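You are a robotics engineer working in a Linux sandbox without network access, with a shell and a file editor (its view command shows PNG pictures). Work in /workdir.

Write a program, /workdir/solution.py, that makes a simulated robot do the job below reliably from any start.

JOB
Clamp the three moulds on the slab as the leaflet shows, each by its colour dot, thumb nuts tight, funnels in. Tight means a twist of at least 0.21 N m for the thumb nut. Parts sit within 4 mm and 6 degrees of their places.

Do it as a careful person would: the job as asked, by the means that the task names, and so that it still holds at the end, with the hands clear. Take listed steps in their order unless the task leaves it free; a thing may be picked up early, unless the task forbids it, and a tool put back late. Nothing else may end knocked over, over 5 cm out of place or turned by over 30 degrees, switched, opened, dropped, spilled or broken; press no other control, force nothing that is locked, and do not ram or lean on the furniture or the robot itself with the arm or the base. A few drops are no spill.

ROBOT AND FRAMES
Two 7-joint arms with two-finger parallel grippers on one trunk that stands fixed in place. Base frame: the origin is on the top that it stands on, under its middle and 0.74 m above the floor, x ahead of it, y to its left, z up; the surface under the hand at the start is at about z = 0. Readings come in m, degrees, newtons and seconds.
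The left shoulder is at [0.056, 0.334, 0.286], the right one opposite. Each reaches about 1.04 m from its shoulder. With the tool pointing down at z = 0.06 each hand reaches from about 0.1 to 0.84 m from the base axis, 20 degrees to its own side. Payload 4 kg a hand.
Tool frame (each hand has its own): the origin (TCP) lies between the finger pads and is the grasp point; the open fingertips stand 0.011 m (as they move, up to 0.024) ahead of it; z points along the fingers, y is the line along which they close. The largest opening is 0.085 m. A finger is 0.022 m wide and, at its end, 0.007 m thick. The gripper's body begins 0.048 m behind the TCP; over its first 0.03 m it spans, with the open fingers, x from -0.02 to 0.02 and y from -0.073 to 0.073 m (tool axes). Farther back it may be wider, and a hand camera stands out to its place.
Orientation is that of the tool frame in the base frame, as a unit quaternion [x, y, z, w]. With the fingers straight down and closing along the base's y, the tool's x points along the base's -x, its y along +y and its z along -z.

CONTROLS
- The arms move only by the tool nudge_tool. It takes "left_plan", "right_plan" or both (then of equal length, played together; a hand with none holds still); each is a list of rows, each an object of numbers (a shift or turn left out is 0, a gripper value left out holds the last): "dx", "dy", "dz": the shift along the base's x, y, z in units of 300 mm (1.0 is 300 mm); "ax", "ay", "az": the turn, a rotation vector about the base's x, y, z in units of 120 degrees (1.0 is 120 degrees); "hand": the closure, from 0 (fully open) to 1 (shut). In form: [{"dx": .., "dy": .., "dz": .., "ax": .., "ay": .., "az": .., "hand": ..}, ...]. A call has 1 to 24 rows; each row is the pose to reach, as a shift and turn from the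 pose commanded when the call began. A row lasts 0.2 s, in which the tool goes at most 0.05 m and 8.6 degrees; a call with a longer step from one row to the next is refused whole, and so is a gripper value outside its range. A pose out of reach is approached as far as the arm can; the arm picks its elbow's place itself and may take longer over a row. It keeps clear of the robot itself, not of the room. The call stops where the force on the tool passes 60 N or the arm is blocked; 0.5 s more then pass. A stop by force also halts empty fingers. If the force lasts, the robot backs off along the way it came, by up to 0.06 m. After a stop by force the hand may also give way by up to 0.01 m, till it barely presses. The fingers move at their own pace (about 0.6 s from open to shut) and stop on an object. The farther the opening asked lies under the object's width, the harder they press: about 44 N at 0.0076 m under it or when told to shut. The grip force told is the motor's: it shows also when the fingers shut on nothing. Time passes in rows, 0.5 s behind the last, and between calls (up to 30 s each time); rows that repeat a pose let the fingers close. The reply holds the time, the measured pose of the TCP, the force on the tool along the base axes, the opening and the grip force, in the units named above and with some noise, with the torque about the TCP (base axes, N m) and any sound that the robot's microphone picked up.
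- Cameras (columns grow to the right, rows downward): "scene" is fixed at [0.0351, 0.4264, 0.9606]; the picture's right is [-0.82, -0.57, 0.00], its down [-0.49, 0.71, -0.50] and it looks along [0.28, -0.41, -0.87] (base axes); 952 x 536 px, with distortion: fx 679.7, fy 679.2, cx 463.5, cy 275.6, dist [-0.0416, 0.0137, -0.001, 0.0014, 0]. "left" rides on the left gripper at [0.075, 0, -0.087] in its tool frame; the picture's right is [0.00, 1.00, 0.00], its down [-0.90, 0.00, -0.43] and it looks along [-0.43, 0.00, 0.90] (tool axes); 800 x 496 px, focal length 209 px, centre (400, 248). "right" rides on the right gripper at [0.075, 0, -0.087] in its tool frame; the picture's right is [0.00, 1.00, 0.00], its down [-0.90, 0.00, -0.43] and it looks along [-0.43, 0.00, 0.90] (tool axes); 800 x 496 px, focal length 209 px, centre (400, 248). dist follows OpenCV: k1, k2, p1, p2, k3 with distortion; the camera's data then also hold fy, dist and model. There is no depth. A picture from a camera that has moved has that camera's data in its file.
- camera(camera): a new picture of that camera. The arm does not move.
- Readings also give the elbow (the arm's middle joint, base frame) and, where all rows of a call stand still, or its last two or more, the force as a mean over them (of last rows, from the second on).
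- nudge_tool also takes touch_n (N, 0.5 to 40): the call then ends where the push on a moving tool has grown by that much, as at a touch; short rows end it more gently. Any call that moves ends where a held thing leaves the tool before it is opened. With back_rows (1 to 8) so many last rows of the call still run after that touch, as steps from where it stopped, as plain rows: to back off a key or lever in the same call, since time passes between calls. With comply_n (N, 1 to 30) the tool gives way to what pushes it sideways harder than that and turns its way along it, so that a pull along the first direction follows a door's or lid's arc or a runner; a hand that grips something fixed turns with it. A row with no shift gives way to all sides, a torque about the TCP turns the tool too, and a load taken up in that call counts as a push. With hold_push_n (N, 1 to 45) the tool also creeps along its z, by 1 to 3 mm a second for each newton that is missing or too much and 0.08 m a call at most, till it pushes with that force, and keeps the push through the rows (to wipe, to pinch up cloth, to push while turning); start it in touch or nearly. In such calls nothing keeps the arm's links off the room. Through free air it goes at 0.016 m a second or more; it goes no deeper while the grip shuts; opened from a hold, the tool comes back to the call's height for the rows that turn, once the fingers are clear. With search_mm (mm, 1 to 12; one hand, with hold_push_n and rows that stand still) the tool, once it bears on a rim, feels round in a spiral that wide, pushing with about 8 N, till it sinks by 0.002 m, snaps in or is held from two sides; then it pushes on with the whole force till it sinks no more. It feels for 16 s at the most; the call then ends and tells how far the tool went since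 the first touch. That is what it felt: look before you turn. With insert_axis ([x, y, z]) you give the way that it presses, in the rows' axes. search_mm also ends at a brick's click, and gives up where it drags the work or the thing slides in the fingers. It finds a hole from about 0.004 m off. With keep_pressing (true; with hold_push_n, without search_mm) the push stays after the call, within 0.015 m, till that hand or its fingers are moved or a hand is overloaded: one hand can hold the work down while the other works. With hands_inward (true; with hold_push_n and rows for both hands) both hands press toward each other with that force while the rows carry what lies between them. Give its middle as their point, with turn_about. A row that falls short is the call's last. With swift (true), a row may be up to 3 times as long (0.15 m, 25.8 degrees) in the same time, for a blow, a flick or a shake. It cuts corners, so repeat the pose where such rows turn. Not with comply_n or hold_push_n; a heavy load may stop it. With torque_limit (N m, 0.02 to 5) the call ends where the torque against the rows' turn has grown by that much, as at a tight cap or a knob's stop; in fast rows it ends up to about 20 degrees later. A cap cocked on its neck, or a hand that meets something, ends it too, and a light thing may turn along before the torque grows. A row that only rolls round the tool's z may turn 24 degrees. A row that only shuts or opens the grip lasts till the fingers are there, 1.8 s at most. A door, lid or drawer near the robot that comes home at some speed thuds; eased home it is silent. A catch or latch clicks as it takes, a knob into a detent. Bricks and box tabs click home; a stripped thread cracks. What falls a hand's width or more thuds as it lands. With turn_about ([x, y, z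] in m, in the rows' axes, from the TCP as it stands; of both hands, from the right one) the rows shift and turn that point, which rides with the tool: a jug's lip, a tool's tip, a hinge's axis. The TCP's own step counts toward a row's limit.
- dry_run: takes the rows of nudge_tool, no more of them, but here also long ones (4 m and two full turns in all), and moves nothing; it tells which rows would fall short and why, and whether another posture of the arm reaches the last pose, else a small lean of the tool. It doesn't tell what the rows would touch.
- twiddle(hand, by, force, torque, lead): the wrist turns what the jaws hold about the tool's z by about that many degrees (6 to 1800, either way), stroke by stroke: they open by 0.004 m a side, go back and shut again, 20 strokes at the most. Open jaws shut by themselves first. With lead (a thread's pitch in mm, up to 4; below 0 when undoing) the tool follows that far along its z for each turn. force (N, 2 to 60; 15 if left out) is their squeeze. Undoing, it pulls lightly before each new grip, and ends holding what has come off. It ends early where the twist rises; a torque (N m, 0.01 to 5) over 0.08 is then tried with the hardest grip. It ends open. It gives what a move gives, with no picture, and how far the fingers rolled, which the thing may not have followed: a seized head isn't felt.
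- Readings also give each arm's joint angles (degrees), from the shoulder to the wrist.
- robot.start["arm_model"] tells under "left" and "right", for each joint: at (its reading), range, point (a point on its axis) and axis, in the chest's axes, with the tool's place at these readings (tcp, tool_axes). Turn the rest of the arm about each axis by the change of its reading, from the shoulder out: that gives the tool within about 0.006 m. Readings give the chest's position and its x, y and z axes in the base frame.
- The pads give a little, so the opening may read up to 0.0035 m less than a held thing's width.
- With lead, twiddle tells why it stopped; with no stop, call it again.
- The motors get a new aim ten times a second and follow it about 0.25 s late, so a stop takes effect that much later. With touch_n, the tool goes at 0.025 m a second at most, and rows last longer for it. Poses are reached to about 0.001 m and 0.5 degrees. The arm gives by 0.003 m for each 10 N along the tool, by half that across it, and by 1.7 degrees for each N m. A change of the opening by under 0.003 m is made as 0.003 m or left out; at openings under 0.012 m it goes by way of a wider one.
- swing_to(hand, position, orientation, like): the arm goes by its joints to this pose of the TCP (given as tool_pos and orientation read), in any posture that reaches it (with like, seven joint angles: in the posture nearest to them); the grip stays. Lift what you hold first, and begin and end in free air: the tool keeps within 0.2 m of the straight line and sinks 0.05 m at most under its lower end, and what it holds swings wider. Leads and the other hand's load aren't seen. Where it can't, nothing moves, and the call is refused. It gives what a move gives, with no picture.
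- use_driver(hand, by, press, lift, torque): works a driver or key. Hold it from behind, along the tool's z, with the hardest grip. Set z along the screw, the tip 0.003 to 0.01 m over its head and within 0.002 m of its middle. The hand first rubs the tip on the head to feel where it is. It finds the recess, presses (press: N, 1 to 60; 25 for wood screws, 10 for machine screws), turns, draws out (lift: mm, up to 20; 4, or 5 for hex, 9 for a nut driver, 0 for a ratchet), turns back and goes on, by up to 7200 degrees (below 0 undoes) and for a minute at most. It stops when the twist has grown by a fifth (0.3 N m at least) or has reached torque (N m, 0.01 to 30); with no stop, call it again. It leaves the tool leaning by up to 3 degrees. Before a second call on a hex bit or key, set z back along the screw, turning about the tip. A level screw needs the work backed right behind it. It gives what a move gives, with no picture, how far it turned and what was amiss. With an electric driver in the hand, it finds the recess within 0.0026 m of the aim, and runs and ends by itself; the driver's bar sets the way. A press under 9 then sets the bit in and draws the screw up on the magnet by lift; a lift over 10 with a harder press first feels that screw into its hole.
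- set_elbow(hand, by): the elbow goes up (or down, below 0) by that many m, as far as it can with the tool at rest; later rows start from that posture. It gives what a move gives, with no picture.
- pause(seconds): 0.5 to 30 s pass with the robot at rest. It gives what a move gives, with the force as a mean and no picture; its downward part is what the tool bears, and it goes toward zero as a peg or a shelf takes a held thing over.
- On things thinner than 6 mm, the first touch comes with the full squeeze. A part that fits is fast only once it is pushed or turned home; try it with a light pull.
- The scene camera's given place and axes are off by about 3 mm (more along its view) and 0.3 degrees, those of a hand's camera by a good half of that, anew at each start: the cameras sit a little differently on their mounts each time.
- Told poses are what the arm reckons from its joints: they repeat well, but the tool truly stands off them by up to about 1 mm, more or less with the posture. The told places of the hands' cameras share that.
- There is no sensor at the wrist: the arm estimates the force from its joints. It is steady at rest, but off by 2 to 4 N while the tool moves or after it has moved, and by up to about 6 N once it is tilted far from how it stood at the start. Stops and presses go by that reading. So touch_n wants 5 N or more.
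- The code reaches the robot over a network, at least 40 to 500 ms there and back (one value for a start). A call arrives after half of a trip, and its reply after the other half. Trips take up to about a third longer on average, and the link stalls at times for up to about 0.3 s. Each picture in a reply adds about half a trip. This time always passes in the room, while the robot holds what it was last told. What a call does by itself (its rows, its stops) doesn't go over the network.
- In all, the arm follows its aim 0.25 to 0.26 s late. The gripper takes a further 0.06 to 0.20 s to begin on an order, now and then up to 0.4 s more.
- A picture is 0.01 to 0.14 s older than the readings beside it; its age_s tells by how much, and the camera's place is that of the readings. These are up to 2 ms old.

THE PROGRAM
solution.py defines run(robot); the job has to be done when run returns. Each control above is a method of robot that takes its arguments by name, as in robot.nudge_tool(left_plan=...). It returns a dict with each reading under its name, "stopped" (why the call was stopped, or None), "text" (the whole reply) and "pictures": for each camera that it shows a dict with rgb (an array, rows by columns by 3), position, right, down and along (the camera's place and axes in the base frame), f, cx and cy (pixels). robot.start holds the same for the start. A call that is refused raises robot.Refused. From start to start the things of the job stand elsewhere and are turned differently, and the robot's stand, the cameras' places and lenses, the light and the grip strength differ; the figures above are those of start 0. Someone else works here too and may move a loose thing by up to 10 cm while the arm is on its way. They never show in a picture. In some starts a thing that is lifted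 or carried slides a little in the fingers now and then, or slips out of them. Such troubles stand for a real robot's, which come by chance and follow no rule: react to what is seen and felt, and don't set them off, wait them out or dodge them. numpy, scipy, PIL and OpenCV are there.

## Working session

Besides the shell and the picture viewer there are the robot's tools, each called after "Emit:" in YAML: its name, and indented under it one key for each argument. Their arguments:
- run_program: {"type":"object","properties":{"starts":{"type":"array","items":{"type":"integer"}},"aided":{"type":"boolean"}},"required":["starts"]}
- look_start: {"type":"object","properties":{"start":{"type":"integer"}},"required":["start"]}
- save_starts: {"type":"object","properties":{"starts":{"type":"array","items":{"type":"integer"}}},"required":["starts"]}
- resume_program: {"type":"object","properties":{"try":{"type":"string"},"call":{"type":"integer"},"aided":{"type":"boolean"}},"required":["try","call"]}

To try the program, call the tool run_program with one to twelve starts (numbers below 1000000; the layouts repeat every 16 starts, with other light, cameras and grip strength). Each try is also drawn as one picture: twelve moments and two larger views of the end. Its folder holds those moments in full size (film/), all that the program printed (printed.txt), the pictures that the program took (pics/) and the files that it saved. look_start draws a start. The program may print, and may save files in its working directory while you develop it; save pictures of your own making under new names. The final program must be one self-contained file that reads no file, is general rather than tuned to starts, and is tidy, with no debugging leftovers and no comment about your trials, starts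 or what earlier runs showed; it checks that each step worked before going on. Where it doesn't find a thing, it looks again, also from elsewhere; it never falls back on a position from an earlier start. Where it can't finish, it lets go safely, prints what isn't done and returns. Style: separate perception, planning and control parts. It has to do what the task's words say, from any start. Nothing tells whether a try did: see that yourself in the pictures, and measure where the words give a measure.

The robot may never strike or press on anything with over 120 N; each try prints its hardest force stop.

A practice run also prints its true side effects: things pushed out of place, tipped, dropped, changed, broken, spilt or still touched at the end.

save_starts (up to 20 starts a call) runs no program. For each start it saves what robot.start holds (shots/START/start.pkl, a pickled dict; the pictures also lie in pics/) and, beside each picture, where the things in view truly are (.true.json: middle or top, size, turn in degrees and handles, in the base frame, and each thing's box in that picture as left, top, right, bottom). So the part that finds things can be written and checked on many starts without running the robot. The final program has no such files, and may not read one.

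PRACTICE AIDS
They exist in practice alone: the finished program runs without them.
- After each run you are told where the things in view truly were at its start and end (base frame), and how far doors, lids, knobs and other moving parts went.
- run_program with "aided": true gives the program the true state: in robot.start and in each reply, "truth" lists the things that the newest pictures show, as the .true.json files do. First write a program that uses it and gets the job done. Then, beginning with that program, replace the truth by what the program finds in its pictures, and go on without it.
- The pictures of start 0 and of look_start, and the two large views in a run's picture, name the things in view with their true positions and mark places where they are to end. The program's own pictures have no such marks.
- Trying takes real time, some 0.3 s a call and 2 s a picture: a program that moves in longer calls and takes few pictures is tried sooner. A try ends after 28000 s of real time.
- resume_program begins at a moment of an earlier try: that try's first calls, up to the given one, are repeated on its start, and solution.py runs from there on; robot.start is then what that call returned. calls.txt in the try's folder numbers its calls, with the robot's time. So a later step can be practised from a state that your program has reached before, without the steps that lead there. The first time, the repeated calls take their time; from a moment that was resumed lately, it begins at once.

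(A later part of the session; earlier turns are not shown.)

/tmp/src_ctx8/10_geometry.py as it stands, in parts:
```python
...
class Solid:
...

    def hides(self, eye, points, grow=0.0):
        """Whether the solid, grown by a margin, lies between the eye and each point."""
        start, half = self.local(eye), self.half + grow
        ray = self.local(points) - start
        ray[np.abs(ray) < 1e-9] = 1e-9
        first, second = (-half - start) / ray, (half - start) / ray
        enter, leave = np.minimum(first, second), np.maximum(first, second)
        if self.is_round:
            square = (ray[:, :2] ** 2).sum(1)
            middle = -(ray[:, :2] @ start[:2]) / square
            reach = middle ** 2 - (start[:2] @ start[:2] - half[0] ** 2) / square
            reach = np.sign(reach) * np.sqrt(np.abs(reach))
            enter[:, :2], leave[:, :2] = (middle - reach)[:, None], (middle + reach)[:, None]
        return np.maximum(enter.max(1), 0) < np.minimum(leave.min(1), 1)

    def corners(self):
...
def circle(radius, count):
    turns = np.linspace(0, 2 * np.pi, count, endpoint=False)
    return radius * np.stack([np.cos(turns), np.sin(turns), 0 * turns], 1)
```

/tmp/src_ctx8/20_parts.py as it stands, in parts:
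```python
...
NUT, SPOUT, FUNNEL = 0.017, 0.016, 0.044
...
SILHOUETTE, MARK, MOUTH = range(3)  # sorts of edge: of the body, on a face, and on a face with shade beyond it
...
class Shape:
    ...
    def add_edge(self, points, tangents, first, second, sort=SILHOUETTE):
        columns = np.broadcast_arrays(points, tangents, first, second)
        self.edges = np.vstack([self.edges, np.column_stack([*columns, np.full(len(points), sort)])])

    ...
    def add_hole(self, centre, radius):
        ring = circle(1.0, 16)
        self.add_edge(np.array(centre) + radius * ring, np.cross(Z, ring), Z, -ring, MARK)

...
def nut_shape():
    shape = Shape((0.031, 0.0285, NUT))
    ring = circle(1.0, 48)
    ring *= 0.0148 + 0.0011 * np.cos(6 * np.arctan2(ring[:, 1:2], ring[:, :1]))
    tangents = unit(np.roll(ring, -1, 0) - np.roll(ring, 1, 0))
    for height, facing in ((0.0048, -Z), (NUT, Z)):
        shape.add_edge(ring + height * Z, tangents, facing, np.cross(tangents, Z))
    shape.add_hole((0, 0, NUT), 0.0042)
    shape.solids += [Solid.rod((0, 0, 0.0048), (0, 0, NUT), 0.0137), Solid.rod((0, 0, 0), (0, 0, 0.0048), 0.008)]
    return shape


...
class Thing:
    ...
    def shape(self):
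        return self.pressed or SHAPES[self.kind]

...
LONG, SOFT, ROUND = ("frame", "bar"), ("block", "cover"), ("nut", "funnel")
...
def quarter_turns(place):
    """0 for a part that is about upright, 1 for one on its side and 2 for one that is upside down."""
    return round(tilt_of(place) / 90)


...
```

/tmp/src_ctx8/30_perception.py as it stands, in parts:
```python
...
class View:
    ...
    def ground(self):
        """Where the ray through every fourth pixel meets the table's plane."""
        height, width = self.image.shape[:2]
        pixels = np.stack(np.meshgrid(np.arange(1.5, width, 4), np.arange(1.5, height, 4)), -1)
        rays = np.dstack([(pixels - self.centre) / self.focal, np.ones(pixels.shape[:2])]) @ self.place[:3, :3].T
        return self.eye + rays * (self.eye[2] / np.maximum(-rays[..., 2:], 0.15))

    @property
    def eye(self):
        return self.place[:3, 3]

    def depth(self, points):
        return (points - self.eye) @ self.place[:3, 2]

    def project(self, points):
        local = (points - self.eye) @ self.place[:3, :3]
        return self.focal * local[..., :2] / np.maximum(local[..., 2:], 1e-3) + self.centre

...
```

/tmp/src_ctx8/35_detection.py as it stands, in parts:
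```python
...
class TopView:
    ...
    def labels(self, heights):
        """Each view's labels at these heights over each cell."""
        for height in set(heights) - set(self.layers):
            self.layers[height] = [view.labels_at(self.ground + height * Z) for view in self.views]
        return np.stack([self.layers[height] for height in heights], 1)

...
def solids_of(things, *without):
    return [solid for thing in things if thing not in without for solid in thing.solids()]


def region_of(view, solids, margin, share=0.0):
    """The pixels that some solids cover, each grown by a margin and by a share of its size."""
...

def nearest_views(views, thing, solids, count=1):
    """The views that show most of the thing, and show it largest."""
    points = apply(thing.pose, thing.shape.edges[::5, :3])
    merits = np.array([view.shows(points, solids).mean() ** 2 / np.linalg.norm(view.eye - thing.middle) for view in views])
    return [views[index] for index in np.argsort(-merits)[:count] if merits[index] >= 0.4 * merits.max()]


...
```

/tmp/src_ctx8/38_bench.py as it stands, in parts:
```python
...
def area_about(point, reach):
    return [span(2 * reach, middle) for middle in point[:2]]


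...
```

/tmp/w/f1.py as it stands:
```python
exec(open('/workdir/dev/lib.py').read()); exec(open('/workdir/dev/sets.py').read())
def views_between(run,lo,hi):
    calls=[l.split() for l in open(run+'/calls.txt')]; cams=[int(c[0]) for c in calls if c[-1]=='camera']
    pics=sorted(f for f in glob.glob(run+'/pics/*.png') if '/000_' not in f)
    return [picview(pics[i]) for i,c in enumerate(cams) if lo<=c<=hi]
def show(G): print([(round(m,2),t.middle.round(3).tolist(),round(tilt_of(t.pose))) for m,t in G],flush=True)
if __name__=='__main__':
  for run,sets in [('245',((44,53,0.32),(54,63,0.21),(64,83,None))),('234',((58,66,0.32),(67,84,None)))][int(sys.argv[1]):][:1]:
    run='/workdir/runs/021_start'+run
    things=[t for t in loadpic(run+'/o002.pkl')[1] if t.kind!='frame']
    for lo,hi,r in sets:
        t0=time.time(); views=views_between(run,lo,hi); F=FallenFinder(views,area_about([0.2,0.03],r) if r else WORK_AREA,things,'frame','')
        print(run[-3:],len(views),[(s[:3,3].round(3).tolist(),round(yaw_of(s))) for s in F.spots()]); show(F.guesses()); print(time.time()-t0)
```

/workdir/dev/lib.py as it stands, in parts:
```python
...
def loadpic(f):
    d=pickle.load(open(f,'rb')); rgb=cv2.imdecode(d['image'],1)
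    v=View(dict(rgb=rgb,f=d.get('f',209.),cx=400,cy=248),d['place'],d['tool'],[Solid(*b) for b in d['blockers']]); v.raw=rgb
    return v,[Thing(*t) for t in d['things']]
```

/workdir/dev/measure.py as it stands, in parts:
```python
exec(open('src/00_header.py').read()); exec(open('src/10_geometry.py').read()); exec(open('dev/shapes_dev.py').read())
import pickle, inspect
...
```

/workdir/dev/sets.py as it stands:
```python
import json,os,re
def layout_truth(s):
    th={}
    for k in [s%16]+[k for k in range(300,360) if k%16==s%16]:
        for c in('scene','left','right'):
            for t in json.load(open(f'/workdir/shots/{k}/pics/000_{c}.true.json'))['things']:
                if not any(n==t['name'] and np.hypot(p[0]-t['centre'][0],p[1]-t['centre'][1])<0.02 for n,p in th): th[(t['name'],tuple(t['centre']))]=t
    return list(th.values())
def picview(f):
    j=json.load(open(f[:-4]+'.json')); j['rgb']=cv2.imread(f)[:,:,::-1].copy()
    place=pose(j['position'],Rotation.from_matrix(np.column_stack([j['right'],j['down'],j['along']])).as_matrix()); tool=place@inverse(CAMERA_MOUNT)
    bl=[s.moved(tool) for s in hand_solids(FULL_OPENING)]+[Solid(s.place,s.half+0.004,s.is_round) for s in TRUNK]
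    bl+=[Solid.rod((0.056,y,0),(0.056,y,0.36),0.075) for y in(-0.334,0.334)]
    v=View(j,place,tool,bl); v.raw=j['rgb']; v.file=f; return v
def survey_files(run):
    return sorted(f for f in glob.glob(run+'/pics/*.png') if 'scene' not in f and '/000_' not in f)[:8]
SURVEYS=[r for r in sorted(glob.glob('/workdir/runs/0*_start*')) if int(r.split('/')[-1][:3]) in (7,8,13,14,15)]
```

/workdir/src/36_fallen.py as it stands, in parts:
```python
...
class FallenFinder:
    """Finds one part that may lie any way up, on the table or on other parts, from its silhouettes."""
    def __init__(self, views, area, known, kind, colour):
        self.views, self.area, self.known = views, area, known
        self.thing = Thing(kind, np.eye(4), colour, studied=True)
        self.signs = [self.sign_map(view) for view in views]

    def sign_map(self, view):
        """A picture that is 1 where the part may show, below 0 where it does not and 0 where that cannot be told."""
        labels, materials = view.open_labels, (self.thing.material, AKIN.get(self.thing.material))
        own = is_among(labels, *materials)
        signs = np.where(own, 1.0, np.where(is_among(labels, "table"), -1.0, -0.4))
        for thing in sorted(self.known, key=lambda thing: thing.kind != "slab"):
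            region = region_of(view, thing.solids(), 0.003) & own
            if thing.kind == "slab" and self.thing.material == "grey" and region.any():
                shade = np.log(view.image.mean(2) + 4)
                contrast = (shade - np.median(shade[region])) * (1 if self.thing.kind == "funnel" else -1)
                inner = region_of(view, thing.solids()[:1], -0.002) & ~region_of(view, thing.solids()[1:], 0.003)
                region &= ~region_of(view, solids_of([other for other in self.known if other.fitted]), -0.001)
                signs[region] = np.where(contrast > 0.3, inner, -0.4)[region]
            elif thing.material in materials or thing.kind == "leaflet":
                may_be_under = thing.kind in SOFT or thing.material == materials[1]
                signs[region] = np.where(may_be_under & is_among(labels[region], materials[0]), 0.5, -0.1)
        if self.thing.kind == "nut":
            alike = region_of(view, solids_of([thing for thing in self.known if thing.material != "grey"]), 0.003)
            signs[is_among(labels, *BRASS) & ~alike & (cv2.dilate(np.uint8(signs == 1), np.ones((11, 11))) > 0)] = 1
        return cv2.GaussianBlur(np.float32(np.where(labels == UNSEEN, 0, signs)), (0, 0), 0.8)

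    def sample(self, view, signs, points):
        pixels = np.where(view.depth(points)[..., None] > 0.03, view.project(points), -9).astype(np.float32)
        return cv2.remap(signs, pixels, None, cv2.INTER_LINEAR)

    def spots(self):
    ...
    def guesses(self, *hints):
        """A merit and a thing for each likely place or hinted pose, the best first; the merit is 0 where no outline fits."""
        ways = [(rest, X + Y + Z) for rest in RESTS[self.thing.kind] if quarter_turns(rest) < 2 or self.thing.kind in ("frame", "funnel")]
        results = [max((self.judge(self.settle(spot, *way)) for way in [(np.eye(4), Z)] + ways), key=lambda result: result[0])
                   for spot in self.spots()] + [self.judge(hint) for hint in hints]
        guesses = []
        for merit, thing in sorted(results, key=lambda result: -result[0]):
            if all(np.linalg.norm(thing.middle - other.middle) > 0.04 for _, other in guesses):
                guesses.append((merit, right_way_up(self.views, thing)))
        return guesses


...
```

```bash
cd /workdir; sed -n 262,375p runs/022_start269/log.txt | grep -v "pic o\|sight\|line up\|in hand\|square" | cut -c1-250; echo; sed -n 296,420p runs/022_start263/log.txt | grep -v "pic o\|sight\|line up\|in hand\|square" | cut -c1-250
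```

```text
 752 #414 INJECT nut 5.1 16
 757 #416   stopped nudge_tool stopped in row 14 (right hand): the force on the tool changed by as much as was asked; the commanded pose now lies on the row's line, as far along as the tool got
 761 #419 TROUBLE injected slip
 762 #420 DROPPED nut d[449.8 234.2 159.9] r[-109.3 -142.3 -0.4] 0.0
 762 #420 LOST nut
 789 #429 guesses [(np.float64(1.6), array([0.447, 0.233, 0.092]), 49), (0.0, array([0.325, 0.414, 0.004]), 4), (0.0, array([0.575, 0.428, 0.008]), 0)]
 809 #435 close look nut 1.59 [0.447 0.233 0.092] 50
 809 #435 === transfer nut left 3.4 True lean 50 0
 821 #439 loose nut 1.00 53 47
 821 #439 pick nut True d[1.3 1.2 1.2] r[-2.6 1.4 -0.5]
 822 #441 loose nut 1.00 53 48
 822 #441 pick nut True d[1.1 0.7 0.8] r[-1.5 1.3 0.1]
 839 #451 twiddle 30.0 0.0441 d[441.3 222.9 110.0] r[-27.8 135.6 41.4]
 861 #453   stopped twiddle the grip shut on nothing
 861 #453 twiddle 60.0 0.0133 d[444.4 232.3 125.6] r[163.2 -72.3 -0.5]
 861 #453 LOST nut
 861 #453 TROUBLE the nut has come off its stud
 864 #455   state s066 the part slipped out of the fingers
 864 #455 visit the part slipped out of the fingers
 880 #462 guesses [(np.float64(1.62), array([0.523, 0.208, 0.014]), 89), (0.0, array([0.528, 0.432, 0.007]), 0), (0.0, array([0.473, 0.413, 0.005]), 12), (0.0, array([0.592, 0.414, 0.003]), 7)]
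 904 #469 close look nut 1.43 [0.523 0.208 0.013] 88
 904 #469 === transfer nut left 0.7 True lean 0 0
 915 #473 loose nut 1.00 64 0
 915 #473 pick nut True d[0.4 0.6 0.0] r[0.0 0.0 0.0]
 916 #475 loose nut 0.94 64 0
 916 #475 pick nut True d[0.6 0.4 0.0] r[0.0 0.0 0.0]
 929 #485 gripped 0.0308 0.03 32.8 [-0.8, -1.0, 1.6]
 948 #497   stopped nudge_tool stopped in row 13 (left hand): the force on the tool changed by as much as was asked; the commanded pose now lies on the row's line, as far along as the tool got
 948 #497 nut touch 6.3 [0.6, -1.5, 2.5]
 948 #498 nut check True [ 0.7 -0.3 -5.9]
 954 #499 twiddle 30.0 0.0452 d[454.8 239.6 114.8] r[154.8 -91.5 -3.1]
1019 #501 twiddle 890.0 0.0456 d[453.3 239.8 113.2] r[78.1 162.1 0.5]
1091 #503 twiddle 900.0 0.0437 d[453.3 239.5 108.6] r[77.7 161.6 0.2]
1140 #505   stopped twiddle the twist at the wrist rose to the torque asked for
1140 #505 twiddle 372.0 0.0437 d[453.4 239.9 107.7] r[-148.6 101.2 1.1]
1143 #508 after: nut 0.98 64 d[-0.1 0.3 -0.8] r[0.2 0.2 -14.0] [0.22 0.4  0.9  1.4  1.47 1.47]
1143 #508 === transfer nut left 4.3 False lean 30 0
1166 #512 loose nut 0.85 39 89
1166 #512 pick nut True d[-0.3 -0.9 0.3] r[-0.2 -0.7 -1.0]
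1168 #514 loose nut 0.77 39 90
1168 #514 pick nut True d[-0.6 -0.3 -0.0] r[-0.3 -1.5 -0.9]
1180 #524 gripped 0.0289 0.03 32.7 [0.0, -2.6, 4.1]
1200 #537   stopped nudge_tool stopped in row 8 (left hand): the force on the tool changed by as much as was asked; the commanded pose now lies on the row's line, as far along as the tool got
1200 #537 lowered d[0.7 -0.2 1.7] r[-0.2 0.1 -0.2] [-1.1, -0.4, 1.6]
1204 #540 loose nut 0.60 40 92
1204 #540 === transfer nut left 6.1 False lean 47 45
1215 #543 loose nut 0.96 48 91
1215 #543 pick nut True d[-9.7 -1.2 0.4] r[1.2 1.2 29.5]
1215 #543 TROUBLE the nut is not where it was
1217 #544 === transfer nut left 6.2 False lean 46 45
1230 #546 loose nut 1.00 64 91
1230 #546 pick nut True d[0.5 -0.1 -0.7] r[-0.2 -0.1 0.6]
1232 #548 loose nut 0.94 64 89
1232 #548 pick nut True d[0.7 -1.1 0.4] r[1.4 0.9 1.2]
1241 #555 gripped 0.0289 0.03 32.8 [0.3, -1.6, 5.1]
1267 #570 lowered d[0.6 0.2 0.5] r[-0.1 -0.1 -0.1] [-0.2, -1.9, 9.6]
1271 #573 loose nut 1.00 60 0
1271 #573 === transfer nut left 0.4 True lean 0 0
1276 #576 loose nut 0.98 64 0
1276 #576 pick nut True d[-0.0 -0.5 0.0] r[0.0 -0.0 0.0]
1278 #578 loose nut 0.98 64 0

 915 #483 INJECT nut 10.4 -6
 919 #485   stopped nudge_tool stopped in row 13 (left hand): the force on the tool changed by as much as was asked; the commanded pose now lies on the row's line, as far along as the tool got
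 922 #488 TROUBLE injected slip
 924 #489 DROPPED nut d[456.8 -8.2 162.4] r[-179.8 -1.4 1.3] 0.0
 924 #489 LOST nut
 941 #496 guesses [(np.float64(1.17), array([0.359, 0.01 , 0.017]), 50), (np.float64(1.08), array([0.416, 0.018, 0.029]), 57), (np.float64(1.0), array([0.313, 0.005, 0.029]), 55), (0.0, array([ 0.808, -0.088,  0.007]), 1)]
 956 #503 close look nut 0.85 [0.447 0.02  0.032] 120
 974 #511 close look nut 0.0 [0.445 0.021 0.023] 176
 994 #519 close look nut 0.0 [0.391 0.01  0.07 ] 1
1026 #537 follow slab [(np.float64(0.95), 'd[-0.1 1.4 0.1] r[0.0 -0.0 -0.2]'), (np.float64(0.96), 'd[-0.1 1.4 0.1] r[0.0 -0.0 -0.2]')]
1026 #537 stock: missing [('nut', '')] ['pink', 'blue', 'yellow']
1026 #537 guesses [(0.0, array([0.421, 0.02 , 0.008]), 0), (0.0, array([0.357, 0.01 , 0.008]), 0), (0.0, array([ 0.666, -0.439,  0.008]), 10), (0.0, array([0.266, 0.   , 0.012]), 180)]
1058 #546 close look nut 0.0 [ 0.355 -0.002  0.047] 2
1074 #554 close look nut 0.0 [0.445 0.023 0.022] 177
1115 #566 close look nut 0.0 [ 0.648 -0.436  0.01 ] 176
1115 #566 === transfer nut right 0.6 True lean 0 0
1129 #570 loose nut 1.00 64 0
1129 #570 pick nut True d[1.6 -0.1 0.0] r[0.0 -0.0 0.0]
1131 #572 loose nut 0.94 64 0
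1131 #572 pick nut True d[1.2 -0.0 0.0] r[0.0 -0.0 0.0]
1139 #579 gripped 0.0307 0.03 31.9 [0.9, 1.0, 0.5]
1155 #591   stopped nudge_tool stopped in row 13 (right hand): the force on the tool changed by as much as was asked; the commanded pose now lies on the row's line, as far along as the tool got
1155 #591 nut touch 6.6 [0.8, 0.9, 0.7]
1155 #592 nut check True [-0.2  0.4 -6.7]
1160 #593 twiddle 30.0 0.0461 d[461.3 -19.7 114.6] r[-179.0 -10.2 -0.2]
1225 #595 twiddle 890.0 0.0461 d[460.7 -19.2 113.8] r[-26.3 177.8 -0.5]
1285 #597 twiddle 720.0 0.0454 d[461.2 -19.5 110.7] r[-26.2 177.5 0.5]
1340 #599   stopped twiddle the twist at the wrist rose to the torque asked for
1340 #599 twiddle 502.0 0.0461 d[461.2 -19.4 109.0] r[113.1 -139.5 -0.2]
1342 #602 after: nut 1.00 64 d[0.1 -0.4 -0.7] r[-0.1 0.4 -23.6] [0.16 0.42 0.95 1.46 1.32 1.46]
1376 #619 follow slab [(np.float64(0.88), 'd[0.0 0.5 0.1] r[0.0 0.0 -0.0]'), (np.float64(0.91), 'd[0.0 0.5 0.0] r[0.0 0.0 -0.0]')]
1376 #619 stock: missing [('nut', '')] ['pink', 'blue', 'yellow']
1376 #619 guesses [(np.float64(1.14), array([0.418, 0.017, 0.019]), 45), (0.0, array([0.362, 0.013, 0.008]), 0), (0.0, array([0.291, 0.003, 0.008]), 0)]
1405 #627 close look nut 0.0 [0.446 0.015 0.018] 180
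1420 #635 close look nut 0.0 [0.449 0.022 0.023] 173
1438 #643 close look nut 0.0 [0.291 0.003 0.008] 0
1438 #643 TROUBLE the nut is not to be found
1472 #662 follow slab [(np.float64(0.96), 'd[0.1 0.5 0.0] r[0.0 -0.0 -0.1]'), (np.float64(0.97), 'd[0.1 0.5 -0.0] r[0.0 -0.0 -0.2]')]
1472 #662 stock: missing [('nut', '')] ['pink', 'blue', 'yellow']
1472 #662 guesses [(np.float64(0.88), array([0.423, 0.019, 0.016]), 3), (0.0, array([ 0.665, -0.439,  0.008]), 14), (0.0, array([0.274, 0.002, 0.012]), 180)]
1501 #670 close look nut 0.0 [0.444 0.023 0.026] 178
1524 #678 close look nut 0.0 [ 0.658 -0.446  0.014] 179
1544 #685 close look nut 0.0 [0.36  0.011 0.023] 4
1544 #685 TROUBLE the nut is not to be found
1580 #703 follow slab [(np.float64(0.91), 'd[-0.1 -0.5 -0.1] r[-0.0 0.0 0.1]'), (np.float64(0.92), 'd[-0.1 -0.5 -0.1] r[-0.0 0.0 0.1]')]
1580 #703 stock: missing [('nut', '')] ['pink', 'blue', 'yellow']
1580 #703 guesses [(np.float64(1.14), array([0.363, 0.014, 0.011]), 38), (np.float64(1.13), array([0.417, 0.017, 0.015]), 47), (0.0, array([0.277, 0.002, 0.012]), 180)]
1612 #712 close look nut 1.19 [0.445 0.023 0.028] 174
1612 #712 === transfer nut left 6.1 False lean 40 45
1652 #717 loose nut 0.69 29 174
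1652 #717 pick nut True d[-0.9 -0.7 -0.2] r[-0.4 -0.4 -0.1]
1653 #719 loose nut 0.87 39 174
1653 #719 pick nut True d[0.7 0.8 -0.2] r[-1.3 -1.1 -0.2]
1664 #729 gripped 0.0307 0.03 32.2 [-1.8, -3.1, 0.3]
```

```bash
cd /workdir; sed -n 300,316p runs/022_start263/log.txt | grep "pic o"; cat > /tmp/w/g4.py <<'E'
__name__='x'
exec(open('/tmp/w/f1.py').read())
run='/workdir/runs/022_start263'
ids=[int(l.split()[-1][1:]) for l in open(run+'/log.txt') if 'pic o' in l and 497<=int(l[4:].split()[0][1:])<=511]
print(ids)
rows=[]
for k in (0,3):
    L=[loadpic(run+'/o%03d.pkl'%i) for i in ids[k:k+3]]; views=[l[0] for l in L]; things=L[0][1][:-1]
    F=FallenFinder(views,area_about([0.445,0.023],0.09),things,'nut','')
    a=[];b=[]
    for v,s in zip(views,F.signs):
        u=np.rint(v.project(np.array([[0.445,0.023,0.028]]))[0]).astype(int); sl=np.s_[max(u[1]-50,0):max(u[1]-50,0)+100,u[0]-50:u[0]+50]
        a.append(cv2.resize(np.uint8(255*(v.image[sl]/255).clip(0,1)**0.6)[:,:,::-1],None,fx=3,fy=3)); b.append(cv2.resize(np.dstack([np.uint8(127+127*s[sl])]*3),None,fx=3,fy=3))
    rows.append(np.hstack(a+b)); show(F.guesses())
cv2.imwrite('/tmp/a.png',np.vstack(rows))
E
python3 /tmp/w/g4.py
```

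```text
 956 #503   pic o069
 956 #503   pic o070
 956 #503   pic o071
 974 #511   pic o072
 974 #511   pic o073
 974 #511   pic o074
 994 #519   pic o075
 994 #519   pic o076
[69, 70, 71, 72, 73, 74]
[(0.0, [0.439, 0.027, 0.017], 177), (0.0, [0.456, 0.024, 0.07], 175), (0.0, [0.364, 0.012, 0.019], 3)]
[(0.0, [0.448, 0.023, 0.026], 175), (0.0, [0.482, 0.021, 0.09], 177), (0.0, [0.398, 0.067, 0.099], 179)]
```

View /tmp/a.png

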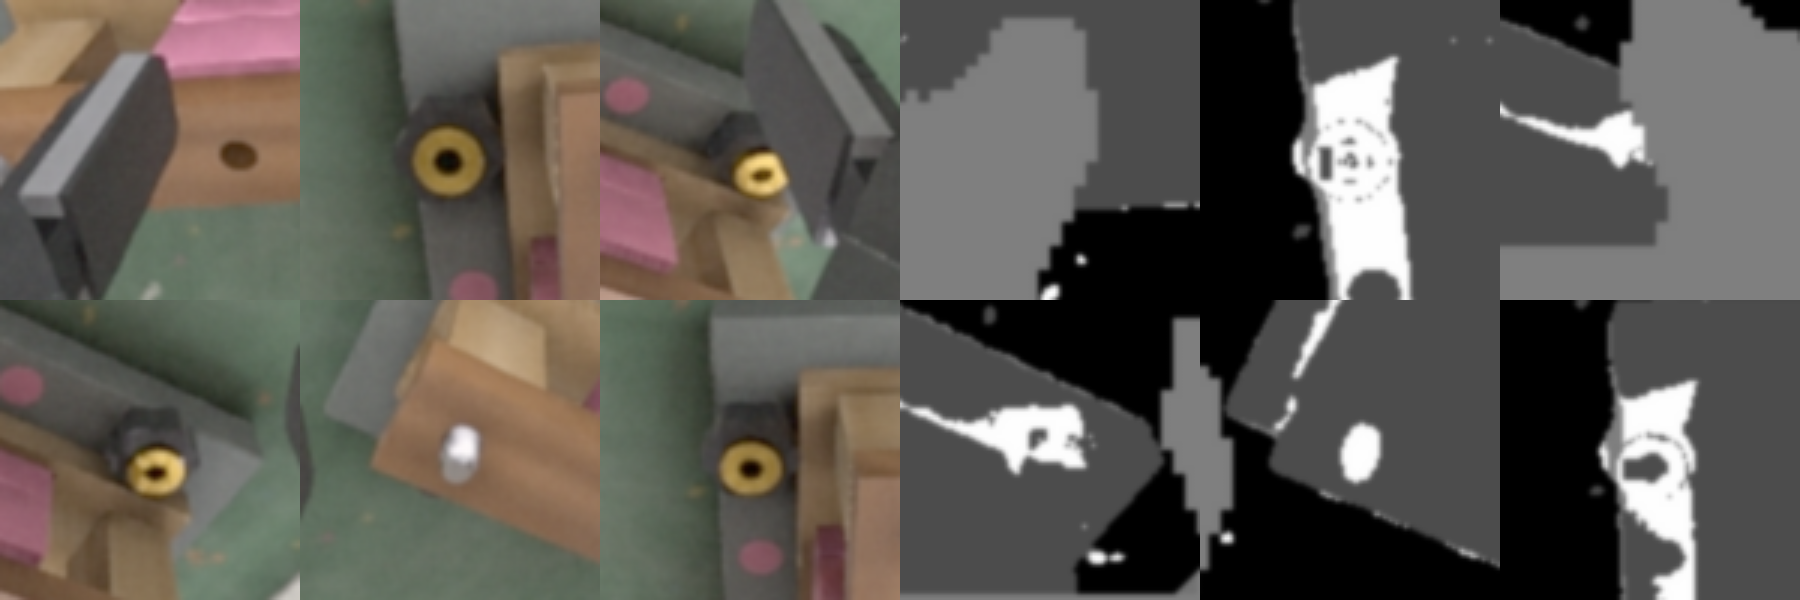

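```bash
cd /workdir; cat /tmp/d3.py; cat /tmp/two.sh; cat /tmp/w/two.sh; time bash /tmp/two.sh /tmp/d3.py > /tmp/w/d3_base.txt 2>&1; cat /tmp/w/d3_base.txt | cut -c1-200
```

```text
import sys
__name__='x'
exec(open('/tmp/d1.py').read())
part=int(sys.argv[1]); only=sys.argv[2:]
for n,d in enumerate(drops()):
    key='%s.%d'%(d['run'],d['i'])
    if n%2!=part or (only and key not in only and d['kind'] not in only): continue
    V=views_of(d); t0=time.time()
    # earlier dropped parts are not in the known list: add them as rough obstacles
    known=list(d['known'])
    T=d['truth']; T=T['things'] if isinstance(T,dict) else T
    for t in T:
        k=t['name'].split()[-1]; c=t['name'].split()[0] if k in SOFT else ''
        if k in SHAPES and t is not d['true'] and not any(o.kind==k and np.linalg.norm(o.middle[:2]-t['centre'][:2])<0.015 for o in known):
            known.append(Thing(k,pose(t['centre'])@turn(Z,t['yaw'])@turn(Y,t['tilt'] if k in ROUND else 0)@shift(z=-SHAPES[k].size[2]/2),c))
    F=FallenFinder(V,[span(0.6,m) for m in d['place'][:2]],known,d['kind'],d['colour']); G=F.guesses(); F.results=G; r=G[0][1] if G and G[0][0] else None; t=d['true']
    if r is None: print(key,d['kind'],'NONE t%d'%t['tilt'],[round(m,2) for m,_ in F.results]); continue
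    mid=apply(r.pose,t['size'][2]/2*Z); e=np.linalg.norm(mid-t['centre'])*1e3; te=tilt_of(r.pose)-t['tilt']
    if d['kind']=='bar' and t['tilt']>100: te=180-t['tilt']-tilt_of(r.pose)
    print(key,d['kind'],'t%d'%t['tilt'],'err %.0f %.0f'%(e,te),'BAD' if e>5 or abs(te)>10 else '','%.0fs'%(time.time()-t0),sorted([round(float(m),2) for m,_ in F.results if m],reverse=True)[:3])
s=$1; shift; (OMP_NUM_THREADS=1 OPENBLAS_NUM_THREADS=1 python3 $s 0 "$@" > /tmp/o0.txt 2>&1 &  OMP_NUM_THREADS=1 OPENBLAS_NUM_THREADS=1 python3 $s 1 "$@" > /tmp/o1.txt 2>&1; wait); cat /tmp/o0.txt /tmp/o1.txt
export OMP_NUM_THREADS=1 OPENBLAS_NUM_THREADS=1
f=$1; shift
python3 $f 0 "$@" > /tmp/w/o0.txt 2>&1 & python3 $f 1 "$@" > /tmp/w/o1.txt 2>&1; wait; cat /tmp/w/o0.txt /tmp/w/o1.txt
177.0 cover t180 err 2 -2  6s [2.1]
177.2 block t0 err 2 3  8s [1.92]
177.4 nut t0 err 2 4  3s [1.19]
177.6 frame t0 err 2 0  26s [1.79]
180.0 cover t0 err 2 1  5s [2.12]
180.2 block t0 err 2 1  6s [1.99]
180.4 nut t0 err 2 3  3s [1.98, 1.19]
180.6 funnel t65 err 43 -2 BAD 6s [1.39, 1.39]
180.8 frame t0 err 1 0  19s [1.8]
181.0 cover t0 err 1 1  6s [2.02]
181.2 cover t90 err 1 -1  5s [1.72]
181.4 nut t0 err 2 9  2s [1.71]
181.6 funnel t65 err 1 -0  7s [1.68]
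181.8 frame t26 err 1 0  20s [1.94]
182.0 block t169 err 1 -1  7s [2.07]
182.2 cover t0 err 0 2  5s [2.12]
182.4 nut t180 err 5 -56 BAD 3s [1.54]
182.6 funnel t65 err 1 2  7s [1.47]
182.8 frame t6 err 1 1  19s [1.67]
183.0 cover t0 err 1 2  5s [1.84]
183.2 cover t0 err 1 2  5s [2.04]
183.4 nut t0 err 1 2  3s [1.91]
183.6 funnel t180 err 5 -17 BAD 7s [1.16]
183.8 bar t90 err 1 -1  6s [1.66]
188.1 cover t0 err 1 1  5s [1.99]
188.3 nut t0 err 1 5  2s [1.92]
188.5 funnel t65 err 1 1  7s [1.0]
188.7 frame t0 err 1 0  24s [1.86]
190.0 block t0 err 1 3  7s [1.97]
190.2 cover t180 err 1 -2  5s [2.06]
190.4 nut t0 err 1 1  3s [2.01]
190.6 frame t0 err 1 0  19s [1.86]
191.0 cover t90 err 2 -0  5s [1.73]
191.2 block t0 err 1 0  7s [1.97]
191.4 nut t90 err 2 1  3s [1.55]
191.6 funnel t65 err 2 1  7s [1.79]
177.1 block t0 err 2 3  7s [1.94]
177.3 cover t0 err 2 2  6s [2.0]
177.5 nut t0 err 2 3  3s [1.36]
177.7 bar t180 err 2 -1  6s [2.32]
180.1 block t0 err 1 1  7s [2.01]
180.3 cover t90 err 1 0  5s [1.7]
180.5 nut t0 err 1 1  3s [1.94]
180.7 funnel t65 err 1 -3  8s [1.59]
180.9 bar t0 err 2 1  4s [2.37]
181.1 block t0 err 1 3  6s [2.0]
181.3 block t169 err 1 1  6s [2.03]
181.5 nut t0 err 1 7  2s [1.59]
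181.7 funnel t65 err 1 -0  7s [1.86]
181.9 bar t0 err 0 7  6s [2.25]
182.1 cover t22 err 0 1  5s [2.02]
182.3 block t0 err 1 1  7s [2.06]
182.5 nut t0 err 1 0  3s [1.34]
182.7 funnel t65 err 2 -1  7s [1.84, 0.84]
182.9 bar t0 err 1 2  7s [2.22]
183.1 cover t180 err 1 -1  5s [1.98]
183.3 nut t180 err 401 -135 BAD 3s [1.06]
183.5 funnel t180 err 1 -1  7s [1.86]
183.7 frame t0 err 1 0  26s [1.84]
188.0 cover t0 err 2 1  5s [2.0]
188.2 block t0 err 2 1  7s [2.04]
188.4 nut t90 err 2 0  3s [1.3]
188.6 funnel t180 err 1 -2  7s [1.41]
188.8 bar t0 err 2 3  6s [2.27]
190.1 block t0 err 1 1  5s [1.97]
190.3 nut t0 err 1 1  3s [1.98]
190.5 funnel t87 err 5 -19 BAD 7s [1.54]
190.7 bar t62 err 1 -1  6s [1.76]
191.1 block t169 err 2 -0  6s [1.89]
191.3 cover t180 err 2 -1  4s [1.95]
191.5 funnel NONE t107 [0.0, 0.0, 0.0]
191.7 frame t7 err 2 0  20s [1.72]
real	4m45.861s
user	8m28.740s
sys	0m7.364s
```

```bash
cd /workdir; python3 - <<'E'
p='src/10_geometry.py'; s=open(p).read()
old='''    def hides(self, eye, points, grow=0.0):
        """Whether the solid, grown by a margin, lies between the eye and each point."""
        start,'''
new='''    def hides(self, eye, points, grow=0.0):
        """Whether the solid, grown by a margin, lies between the eye and each point."""
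        enter, leave = self.crossing(eye, points, grow)
        return np.maximum(enter, 0) < np.minimum(leave, 1)

    def crossing(self, eye, points, grow=0.0):
        """At what shares of the way from the eye to each point the line enters and leaves the solid."""
        start,'''
assert old in s; s=s.replace(old,new)
old="        return np.maximum(enter.max(1), 0) < np.minimum(leave.min(1), 1)\n"
assert old in s; s=s.replace(old,"        return enter.max(1), leave.min(1)\n"); open(p,'w').write(s)

p='src/30_perception.py'; s=open(p).read()
old='''        pixels = np.stack(np.meshgrid(np.arange(1.5, width, 4), np.arange(1.5, height, 4)), -1)
        rays = np.dstack([(pixels - self.centre) / self.focal, np.ones(pixels.shape[:2])]) @ self.place[:3, :3].T
        return self.eye + rays * (self.eye[2] / np.maximum(-rays[..., 2:], 0.15))
'''
new='''        rays = self.rays(np.stack(np.meshgrid(np.arange(1.5, width, 4), np.arange(1.5, height, 4)), -1))
        return self.eye + rays * (self.eye[2] / np.maximum(-rays[..., 2:], 0.15))

    def rays(self, pixels):
        """The way through each pixel from the eye to a depth of 1."""
        return (pixels - self.centre) / self.focal @ self.place[:3, :2].T + self.place[:3, 2]
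'''
assert old in s; open(p,'w').write(s.replace(old,new))

p='src/35_detection.py'; s=open(p).read()
old='''def nearest_views(views'''
new='''def depth_map(view, solids):
    """For each pixel, the depth of the nearest of some solids; far where there is none."""
    depths = np.full(view.labels.shape, 10, np.float32)
    for solid in solids:
        region = region_of(view, [solid], -0.001)
        enter = solid.crossing(view.eye, view.eye + view.rays(np.argwhere(region)[:, ::-1]))[0]
        depths[region] = np.minimum(depths[region], enter)
    return depths


def nearest_views(views'''
s=s.replace(old,new,1); open(p,'w').write(s)

p='src/36_fallen.py'; s=open(p).read()
old='''        self.signs = [self.sign_map(view) for view in views]
'''
new='''        self.signs = [np.dstack([self.sign_map(view), depth_map(view, solids_of(known))]) for view in views]
'''
assert old in s; s=s.replace(old,new)
old='''        pixels = np.where(view.depth(points)[..., None] > 0.03, view.project(points), -9).astype(np.float32)
        return cv2.remap(signs, pixels, None, cv2.INTER_LINEAR)
'''
new='''        """The signs at some points; 0 at those that lie behind a known thing."""
        depths = view.depth(points)
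        pixels = np.where(depths[..., None] > 0.03, view.project(points), -9).astype(np.float32)
        values, known_depths = np.moveaxis(cv2.remap(signs, pixels, None, cv2.INTER_LINEAR), -1, 0)
        return values * (depths < known_depths + 0.008)
'''
assert old in s; s=s.replace(old,new)
old='''                signs[region] = np.where(contrast > 0.3, inner, -0.4)[region]
'''
new='''                signs[region] = np.clip(5 * (contrast - 0.3), -0.4, inner)[region]
'''
assert old in s; s=s.replace(old,new)
old="(cv2.dilate(np.uint8(signs == 1), np.ones((11, 11))) > 0)"
assert old in s; s=s.replace(old,"(cv2.dilate(np.uint8(signs > 0.5), np.ones((17, 17))) > 0)")
open(p,'w').write(s)
E
sed -i 's/np.uint8(127+127\*s\[sl\])/np.uint8(127+127*s[sl][...,0])/' /tmp/w/g4.py; python3 /tmp/w/g4.py;  bash /tmp/two.sh /tmp/d3.py > /tmp/w/d3_new.txt 2>&1; paste <(cut -c1-60 /tmp/w/d3_base.txt | awk '{printf "%-62s\n",$0}') <(cut -d' ' -f4- /tmp/w/d3_new.txt | cut -c1-60)
```

```text
[69, 70, 71, 72, 73, 74]
[(0.0, [0.434, 0.027, 0.019], 177), (0.0, [0.365, 0.011, 0.019], 1), (0.0, [0.459, 0.025, 0.069], 175)]
[(np.float64(1.02), [0.447, 0.024, 0.028], 178), (0.0, [0.483, 0.027, 0.091], 176), (0.0, [0.399, 0.067, 0.099], 177)]
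177.0 cover t180 err 2 -2  6s [2.1]                           	err 2 -2  6s [2.1]
177.2 block t0 err 2 3  8s [1.92]                             	err 2 3  7s [1.92]
177.4 nut t0 err 2 4  3s [1.19]                               	err 2 4  3s [1.27]
177.6 frame t0 err 2 0  26s [1.79]                            	err 2 0  30s [1.79]
180.0 cover t0 err 2 1  5s [2.12]                             	err 2 1  6s [2.12]
180.2 block t0 err 2 1  6s [1.99]                             	err 2 1  8s [1.99]
180.4 nut t0 err 2 3  3s [1.98, 1.19]                         	err 2 3  4s [1.98]
180.6 funnel t65 err 43 -2 BAD 6s [1.39, 1.39]                	err 43 -2 BAD 9s [1.43, 1.42]
180.8 frame t0 err 1 0  19s [1.8]                             	err 1 0  24s [1.8]
181.0 cover t0 err 1 1  6s [2.02]                             	err 1 1  6s [2.02]
181.2 cover t90 err 1 -1  5s [1.72]                           	err 1 -1  6s [1.72]
181.4 nut t0 err 2 9  2s [1.71]                               	err 2 9  3s [1.71]
181.6 funnel t65 err 1 -0  7s [1.68]                          	err 1 -1  8s [1.7]
181.8 frame t26 err 1 0  20s [1.94]                           	err 1 0  24s [1.94]
182.0 block t169 err 1 -1  7s [2.07]                          	err 1 -1  8s [2.07]
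182.2 cover t0 err 0 2  5s [2.12]                             	err 0 2  6s [2.12]
182.4 nut t180 err 5 -56 BAD 3s [1.54]                        	err 3 -64 BAD 4s [1.51]
182.6 funnel t65 err 1 2  7s [1.47]                           	err 1 2  8s [1.46]
182.8 frame t6 err 1 1  19s [1.67]                            	err 1 1  22s [1.7]
183.0 cover t0 err 1 2  5s [1.84]                             	err 1 2  6s [1.84]
183.2 cover t0 err 1 2  5s [2.04]                             	err 1 2  6s [2.04]
183.4 nut t0 err 1 2  3s [1.91]                               	err 1 2  3s [1.91]
183.6 funnel t180 err 5 -17 BAD 7s [1.16]                     	err 5 -17 BAD 8s [1.16]
183.8 bar t90 err 1 -1  6s [1.66]                             	err 1 -1  7s [1.64]
188.1 cover t0 err 1 1  5s [1.99]                             	err 1 1  6s [1.99]
188.3 nut t0 err 1 5  2s [1.92]                               	err 1 5  1s [1.92]
188.5 funnel t65 err 1 1  7s [1.0]                            	err 1 1  8s [1.0]
188.7 frame t0 err 1 0  24s [1.86]                            	err 1 0  30s [1.86]
190.0 block t0 err 1 3  7s [1.97]                             	err 1 3  8s [1.97]
190.2 cover t180 err 1 -2  5s [2.06]                          	err 1 -2  6s [2.06]
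190.4 nut t0 err 1 1  3s [2.01]                               	err 1 1  4s [2.01]
190.6 frame t0 err 1 0  19s [1.86]                            	err 1 0  23s [1.82]
191.0 cover t90 err 2 -0  5s [1.73]                           	err 2 -0  6s [1.73]
191.2 block t0 err 1 0  7s [1.97]                             	err 1 0  8s [1.97]
191.4 nut t90 err 2 1  3s [1.55]                              	err 2 1  3s [1.64]
191.6 funnel t65 err 2 1  7s [1.79]                           	err 2 1  8s [1.79]
177.1 block t0 err 2 3  7s [1.94]                             	err 2 3  6s [1.94]
177.3 cover t0 err 2 2  6s [2.0]                              	err 2 2  6s [2.0]
177.5 nut t0 err 2 3  3s [1.36]                               	err 2 3  3s [1.36]
177.7 bar t180 err 2 -1  6s [2.32]                            	err 2 -1  7s [2.32]
180.1 block t0 err 1 1  7s [2.01]                             	err 1 1  8s [2.01]
180.3 cover t90 err 1 0  5s [1.7]                             	err 1 0  6s [1.7]
180.5 nut t0 err 1 1  3s [1.94]                               	err 1 1  4s [1.94]
180.7 funnel t65 err 1 -3  8s [1.59]                          	err 1 -3  9s [1.61]
180.9 bar t0 err 2 1  4s [2.37]                               	err 2 1  5s [2.37]
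181.1 block t0 err 1 3  6s [2.0]                              	err 1 3  8s [2.01]
181.3 block t169 err 1 1  6s [2.03]                           	err 1 1  8s [2.03]
181.5 nut t0 err 1 7  2s [1.59]                               	err 1 7  3s [1.59]
181.7 funnel t65 err 1 -0  7s [1.86]                          	err 1 -0  9s [1.85]
181.9 bar t0 err 0 7  6s [2.25]                               	err 0 7  7s [2.25]
182.1 cover t22 err 0 1  5s [2.02]                            	err 0 1  6s [2.02]
182.3 block t0 err 1 1  7s [2.06]                             	err 1 1  8s [2.06]
182.5 nut t0 err 1 0  3s [1.34]                               	err 2 0  3s [1.35]
182.7 funnel t65 err 2 -1  7s [1.84, 0.84]                    	err 2 -1  8s [1.83, 0.84]
182.9 bar t0 err 1 2  7s [2.22]                               	err 1 2  7s [2.22]
183.1 cover t180 err 1 -1  5s [1.98]                          	err 1 -1  6s [1.98]
183.3 nut t180 err 401 -135 BAD 3s [1.06]                     	t180 [0.0, 0.0, 0.0, 0.0]
183.5 funnel t180 err 1 -1  7s [1.86]                         	err 1 -1  8s [1.86]
183.7 frame t0 err 1 0  26s [1.84]                            	err 1 0  29s [1.84]
188.0 cover t0 err 2 1  5s [2.0]                              	err 2 1  6s [2.0]
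188.2 block t0 err 2 1  7s [2.04]                             	err 2 1  8s [2.04]
188.4 nut t90 err 2 0  3s [1.3]                               	err 2 0  3s [1.3]
188.6 funnel t180 err 1 -2  7s [1.41]                         	err 1 -2  8s [1.41]
188.8 bar t0 err 2 3  6s [2.27]                               	err 2 3  7s [2.27]
190.1 block t0 err 1 1  5s [1.97]                             	err 1 1  6s [1.97]
190.3 nut t0 err 1 1  3s [1.98]                               	err 1 1  3s [1.98]
190.5 funnel t87 err 5 -19 BAD 7s [1.54]                      	err 5 -19 BAD 8s [1.55]
190.7 bar t62 err 1 -1  6s [1.76]                             	err 1 -1  7s [1.73]
191.1 block t169 err 2 -0  6s [1.89]                          	err 2 -0  8s [1.89]
191.3 cover t180 err 2 -1  4s [1.95]                          	err 2 -1  6s [1.95]
191.5 funnel NONE t107 [0.0, 0.0, 0.0]                        	t107 [0.0, 0.0, 0.0]
191.7 frame t7 err 2 0  20s [1.72]                            	err 1 0  23s [1.75]
```

```bash
cd /workdir; sed -n 112,210p src/30_perception.py
```

```text
        def across(extra):
            return pixels[:, None] + (self.offsets + extra)[:, None] * normals[:, None]

        inner, outer = view.colours(across(-0.5)), view.colours(across(0.5))
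        contrast = np.where(rows[:, 9:] == MOUTH, (inner - outer).mean(2).clip(0), np.linalg.norm(outer - inner, axis=2))
        relative = contrast / ((inner + outer).mean(2) / 2 + 25)
        materials = thing.material, AKIN.get(thing.material)
        inside = view.is_made_of(across(-1.5), *materials) | view.is_made_of(across(-2.5), *materials)
        outside = ~view.is_made_of(across(2.5), thing.material) | (rows[:, 9:] != SILHOUETTE)
        strength = relative / (relative + 0.12) * (0.25 + inside * (0.4 + 0.35 * outside))
        return points, slopes, contrast, strength

    def rates(self, frame):
        """Pixels by which each point crosses its edge for a shift along and a turn about a frame's axes."""
        return np.hstack([self.slopes @ frame[:3, :3], np.cross(self.points - frame[:3, 3], self.slopes) @ frame[:3, :3]])

    def search(self, rates, spread):
        """The step, within about twice the spread, that lays the outline on the strongest edges."""
        random = np.random.default_rng(0)
        pick = slice(None, None, len(rates) // 200 + 1)
        rates, rows = rates[pick], np.arange(len(rates[pick]))
        steps = random.standard_normal((2400, 6)) * spread * np.linspace(0, 1.3, 2400)[:, None] ** 0.3
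        for blur in (2.0, 1.2, 0.6, 0.3):
            strength = ndimage.gaussian_filter1d(self.strength[pick], blur / self.STEP, axis=1)
            index = np.clip(np.rint((steps @ rates.T - self.offsets[0]) / self.STEP), 0, len(self.offsets) - 1)
            score = strength[rows, index.astype(int)].mean(1) - 0.002 * ((steps / spread) ** 2).sum(1)
            best = steps[np.argsort(-score)[:30]]
            scatter = np.linalg.cholesky(np.linalg.inv(rates.T @ rates / len(rates) / (0.4 * blur) ** 2 + np.diag(4 / spread ** 2)))
            steps = np.vstack([best, np.repeat(best, 30, 0) + random.standard_normal((900, 6)) @ scatter.T])
        return best[0]

    def edges(self, width):
        """Each point's offset to its nearest clear edge, and that edge's weight."""
        peaks = (self.contrast == ndimage.maximum_filter1d(self.contrast, 5, axis=1)) * self.strength
        peaks = peaks * np.exp(-0.5 * (self.offsets / width) ** 2)
        rows, index = np.arange(len(peaks)), peaks[:, 2:-2].argmax(1) + 2
        before, at, after = (self.contrast[rows, index + step] for step in (-2, 0, 2))
        fine = np.clip((before - after) / np.minimum(2 * (before - 2 * at + after), -1e-6), -0.5, 0.5)
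        return self.offsets[index] + 2 * self.STEP * fine, self.strength[rows, index]

    def solve(self, rates, spread, drift, width):
        """The robust least-squares step towards the edges, and its covariance; drift is the step so far."""
        offsets, weights = self.edges(width)
        step = np.zeros(len(spread))
        for _ in range(5):
            trust = weights ** 2 / (1 + ((offsets - rates @ step) / (0.6 * width)) ** 2) ** 2 / 0.4 ** 2
            covariance = np.linalg.inv(rates.T @ (rates * trust[:, None]) + np.diag(spread ** -2.0))
            step = covariance @ (rates.T @ (trust * offsets) - drift / spread ** 2)
        return step, covariance

    def agreement(self):
        """The share of the outline that lies on an edge, with the thing's colour inside it."""
        offsets, weights = self.edges(1.0)
        return float(((np.abs(offsets) < 1.1) & (weights > 0.2)).mean())


@dataclass
class Fit:
    pose: np.ndarray
    agreement: float = 0.0
    points: int = 0
    errors: np.ndarray = field(default_factory=lambda: np.full(6, np.inf))
    cautious: np.ndarray = None  # the pose moved only in the ways that the view shows well


def spread_of(x, y, z, about_x, about_y, about_z):
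    """Standard deviations along and about a frame's axes, from millimetres and degrees."""
    return np.r_[np.array([x, y, z]) / 1000, np.radians([about_x, about_y, about_z])]


def fit_outline(views, thing, solids, spread, frame=None):
    """Fit a thing to the views, moving it along and about a frame's axes (by default the base's, at its middle)."""
    trial = replace(thing)
    frame = pose(thing.middle) if frame is None else frame
    radius = np.linalg.norm(thing.shape.size) / 2
    nearest = max(min(np.linalg.norm(view.eye - thing.middle) for view in views), 0.08)
    wide = np.clip(2.2 * (spread[:3].max() + radius * spread[3:].max()) * views[0].focal / nearest, 4, 30)
    drift = np.zeros(6)
    for reach, width in ((wide, None), (5, None), (3, 1.2), (3, 0.8), (3, 0.6)):
        trace = Trace(views, trial, solids, reach)
        if len(trace.points) < 8:
            return Fit(thing.pose)
        rates = trace.rates(frame)
        if width is None:
            step = trace.search(rates, spread if reach == wide else np.minimum(spread, spread_of(1, 1, 1, 2, 2, 2)))
        else:
            step, covariance = trace.solve(rates, spread, drift, width)
        drift += step
        trial.pose = frame @ twist(drift) @ inverse(frame) @ thing.pose
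    prior = np.diag((spread / 2.5) ** 2)
    cautious = frame @ twist(prior @ np.linalg.solve(prior + 20 * covariance, drift)) @ inverse(frame) @ thing.pose
    return Fit(trial.pose, trace.agreement(), len(trace.points), np.sqrt(np.diag(covariance)), cautious)
```

```bash
cd /workdir; python3 - <<'E'
p='src/20_parts.py'; s=open(p).read()
old='''    shape.add_hole((0, 0, NUT), 0.0042)
'''
new='''    shape.add_hole((0, 0, NUT), 0.0042)
    ring = circle(1.0, 24)
    shape.add_edge(0.008 * ring, np.cross(Z, ring), -Z, -ring, MARK)  # the brass boss
'''
assert old in s; open(p,'w').write(s.replace(old,new))
p='src/36_fallen.py'; s=open(p).read()
old='''if quarter_turns(rest) < 2 or self.thing.kind in ("frame", "funnel")]'''
assert old in s; open(p,'w').write(s.replace(old,'''if quarter_turns(rest) < 2 or self.thing.kind not in SOFT]'''))
E
python3 /tmp/w/g4.py;  bash /tmp/two.sh /tmp/d3.py nut; grep nut /tmp/w/d3_new.txt
```

```text
[69, 70, 71, 72, 73, 74]
[(0.0, [0.434, 0.027, 0.019], 177), (0.0, [0.365, 0.011, 0.019], 1), (0.0, [0.459, 0.025, 0.069], 175)]
[(np.float64(1.02), [0.447, 0.024, 0.028], 178), (0.0, [0.483, 0.027, 0.091], 176), (0.0, [0.399, 0.067, 0.099], 177)]
177.4 nut t0 err 2 4  4s [1.27]
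180.4 nut t0 err 2 3  4s [1.98]
181.4 nut t0 err 2 9  3s [1.71]
182.4 nut t180 err 3 -64 BAD 4s [1.51]
183.4 nut t0 err 1 2  4s [1.91]
188.3 nut t0 err 1 5  1s [1.92]
190.4 nut t0 err 1 1  4s [2.01]
191.4 nut t90 err 2 1  4s [1.53]
177.5 nut t0 err 2 3  4s [1.36]
180.5 nut t0 err 1 1  4s [1.94]
181.5 nut t0 err 1 7  3s [1.59]
182.5 nut t0 err 2 0  4s [1.35]
183.3 nut t180 err 455 -139 BAD 3s [0.99]
188.4 nut t90 err 2 1  4s [1.3]
190.3 nut t0 err 1 1  4s [1.98]
177.4 nut t0 err 2 4  3s [1.27]
180.4 nut t0 err 2 3  4s [1.98]
181.4 nut t0 err 2 9  3s [1.71]
182.4 nut t180 err 3 -64 BAD 4s [1.51]
183.4 nut t0 err 1 2  3s [1.91]
188.3 nut t0 err 1 5  1s [1.92]
190.4 nut t0 err 1 1  4s [2.01]
191.4 nut t90 err 2 1  3s [1.64]
177.5 nut t0 err 2 3  3s [1.36]
180.5 nut t0 err 1 1  4s [1.94]
181.5 nut t0 err 1 7  3s [1.59]
182.5 nut t0 err 2 0  3s [1.35]
183.3 nut NONE t180 [0.0, 0.0, 0.0, 0.0]
188.4 nut t90 err 2 0  3s [1.3]
190.3 nut t0 err 1 1  3s [1.98]
```

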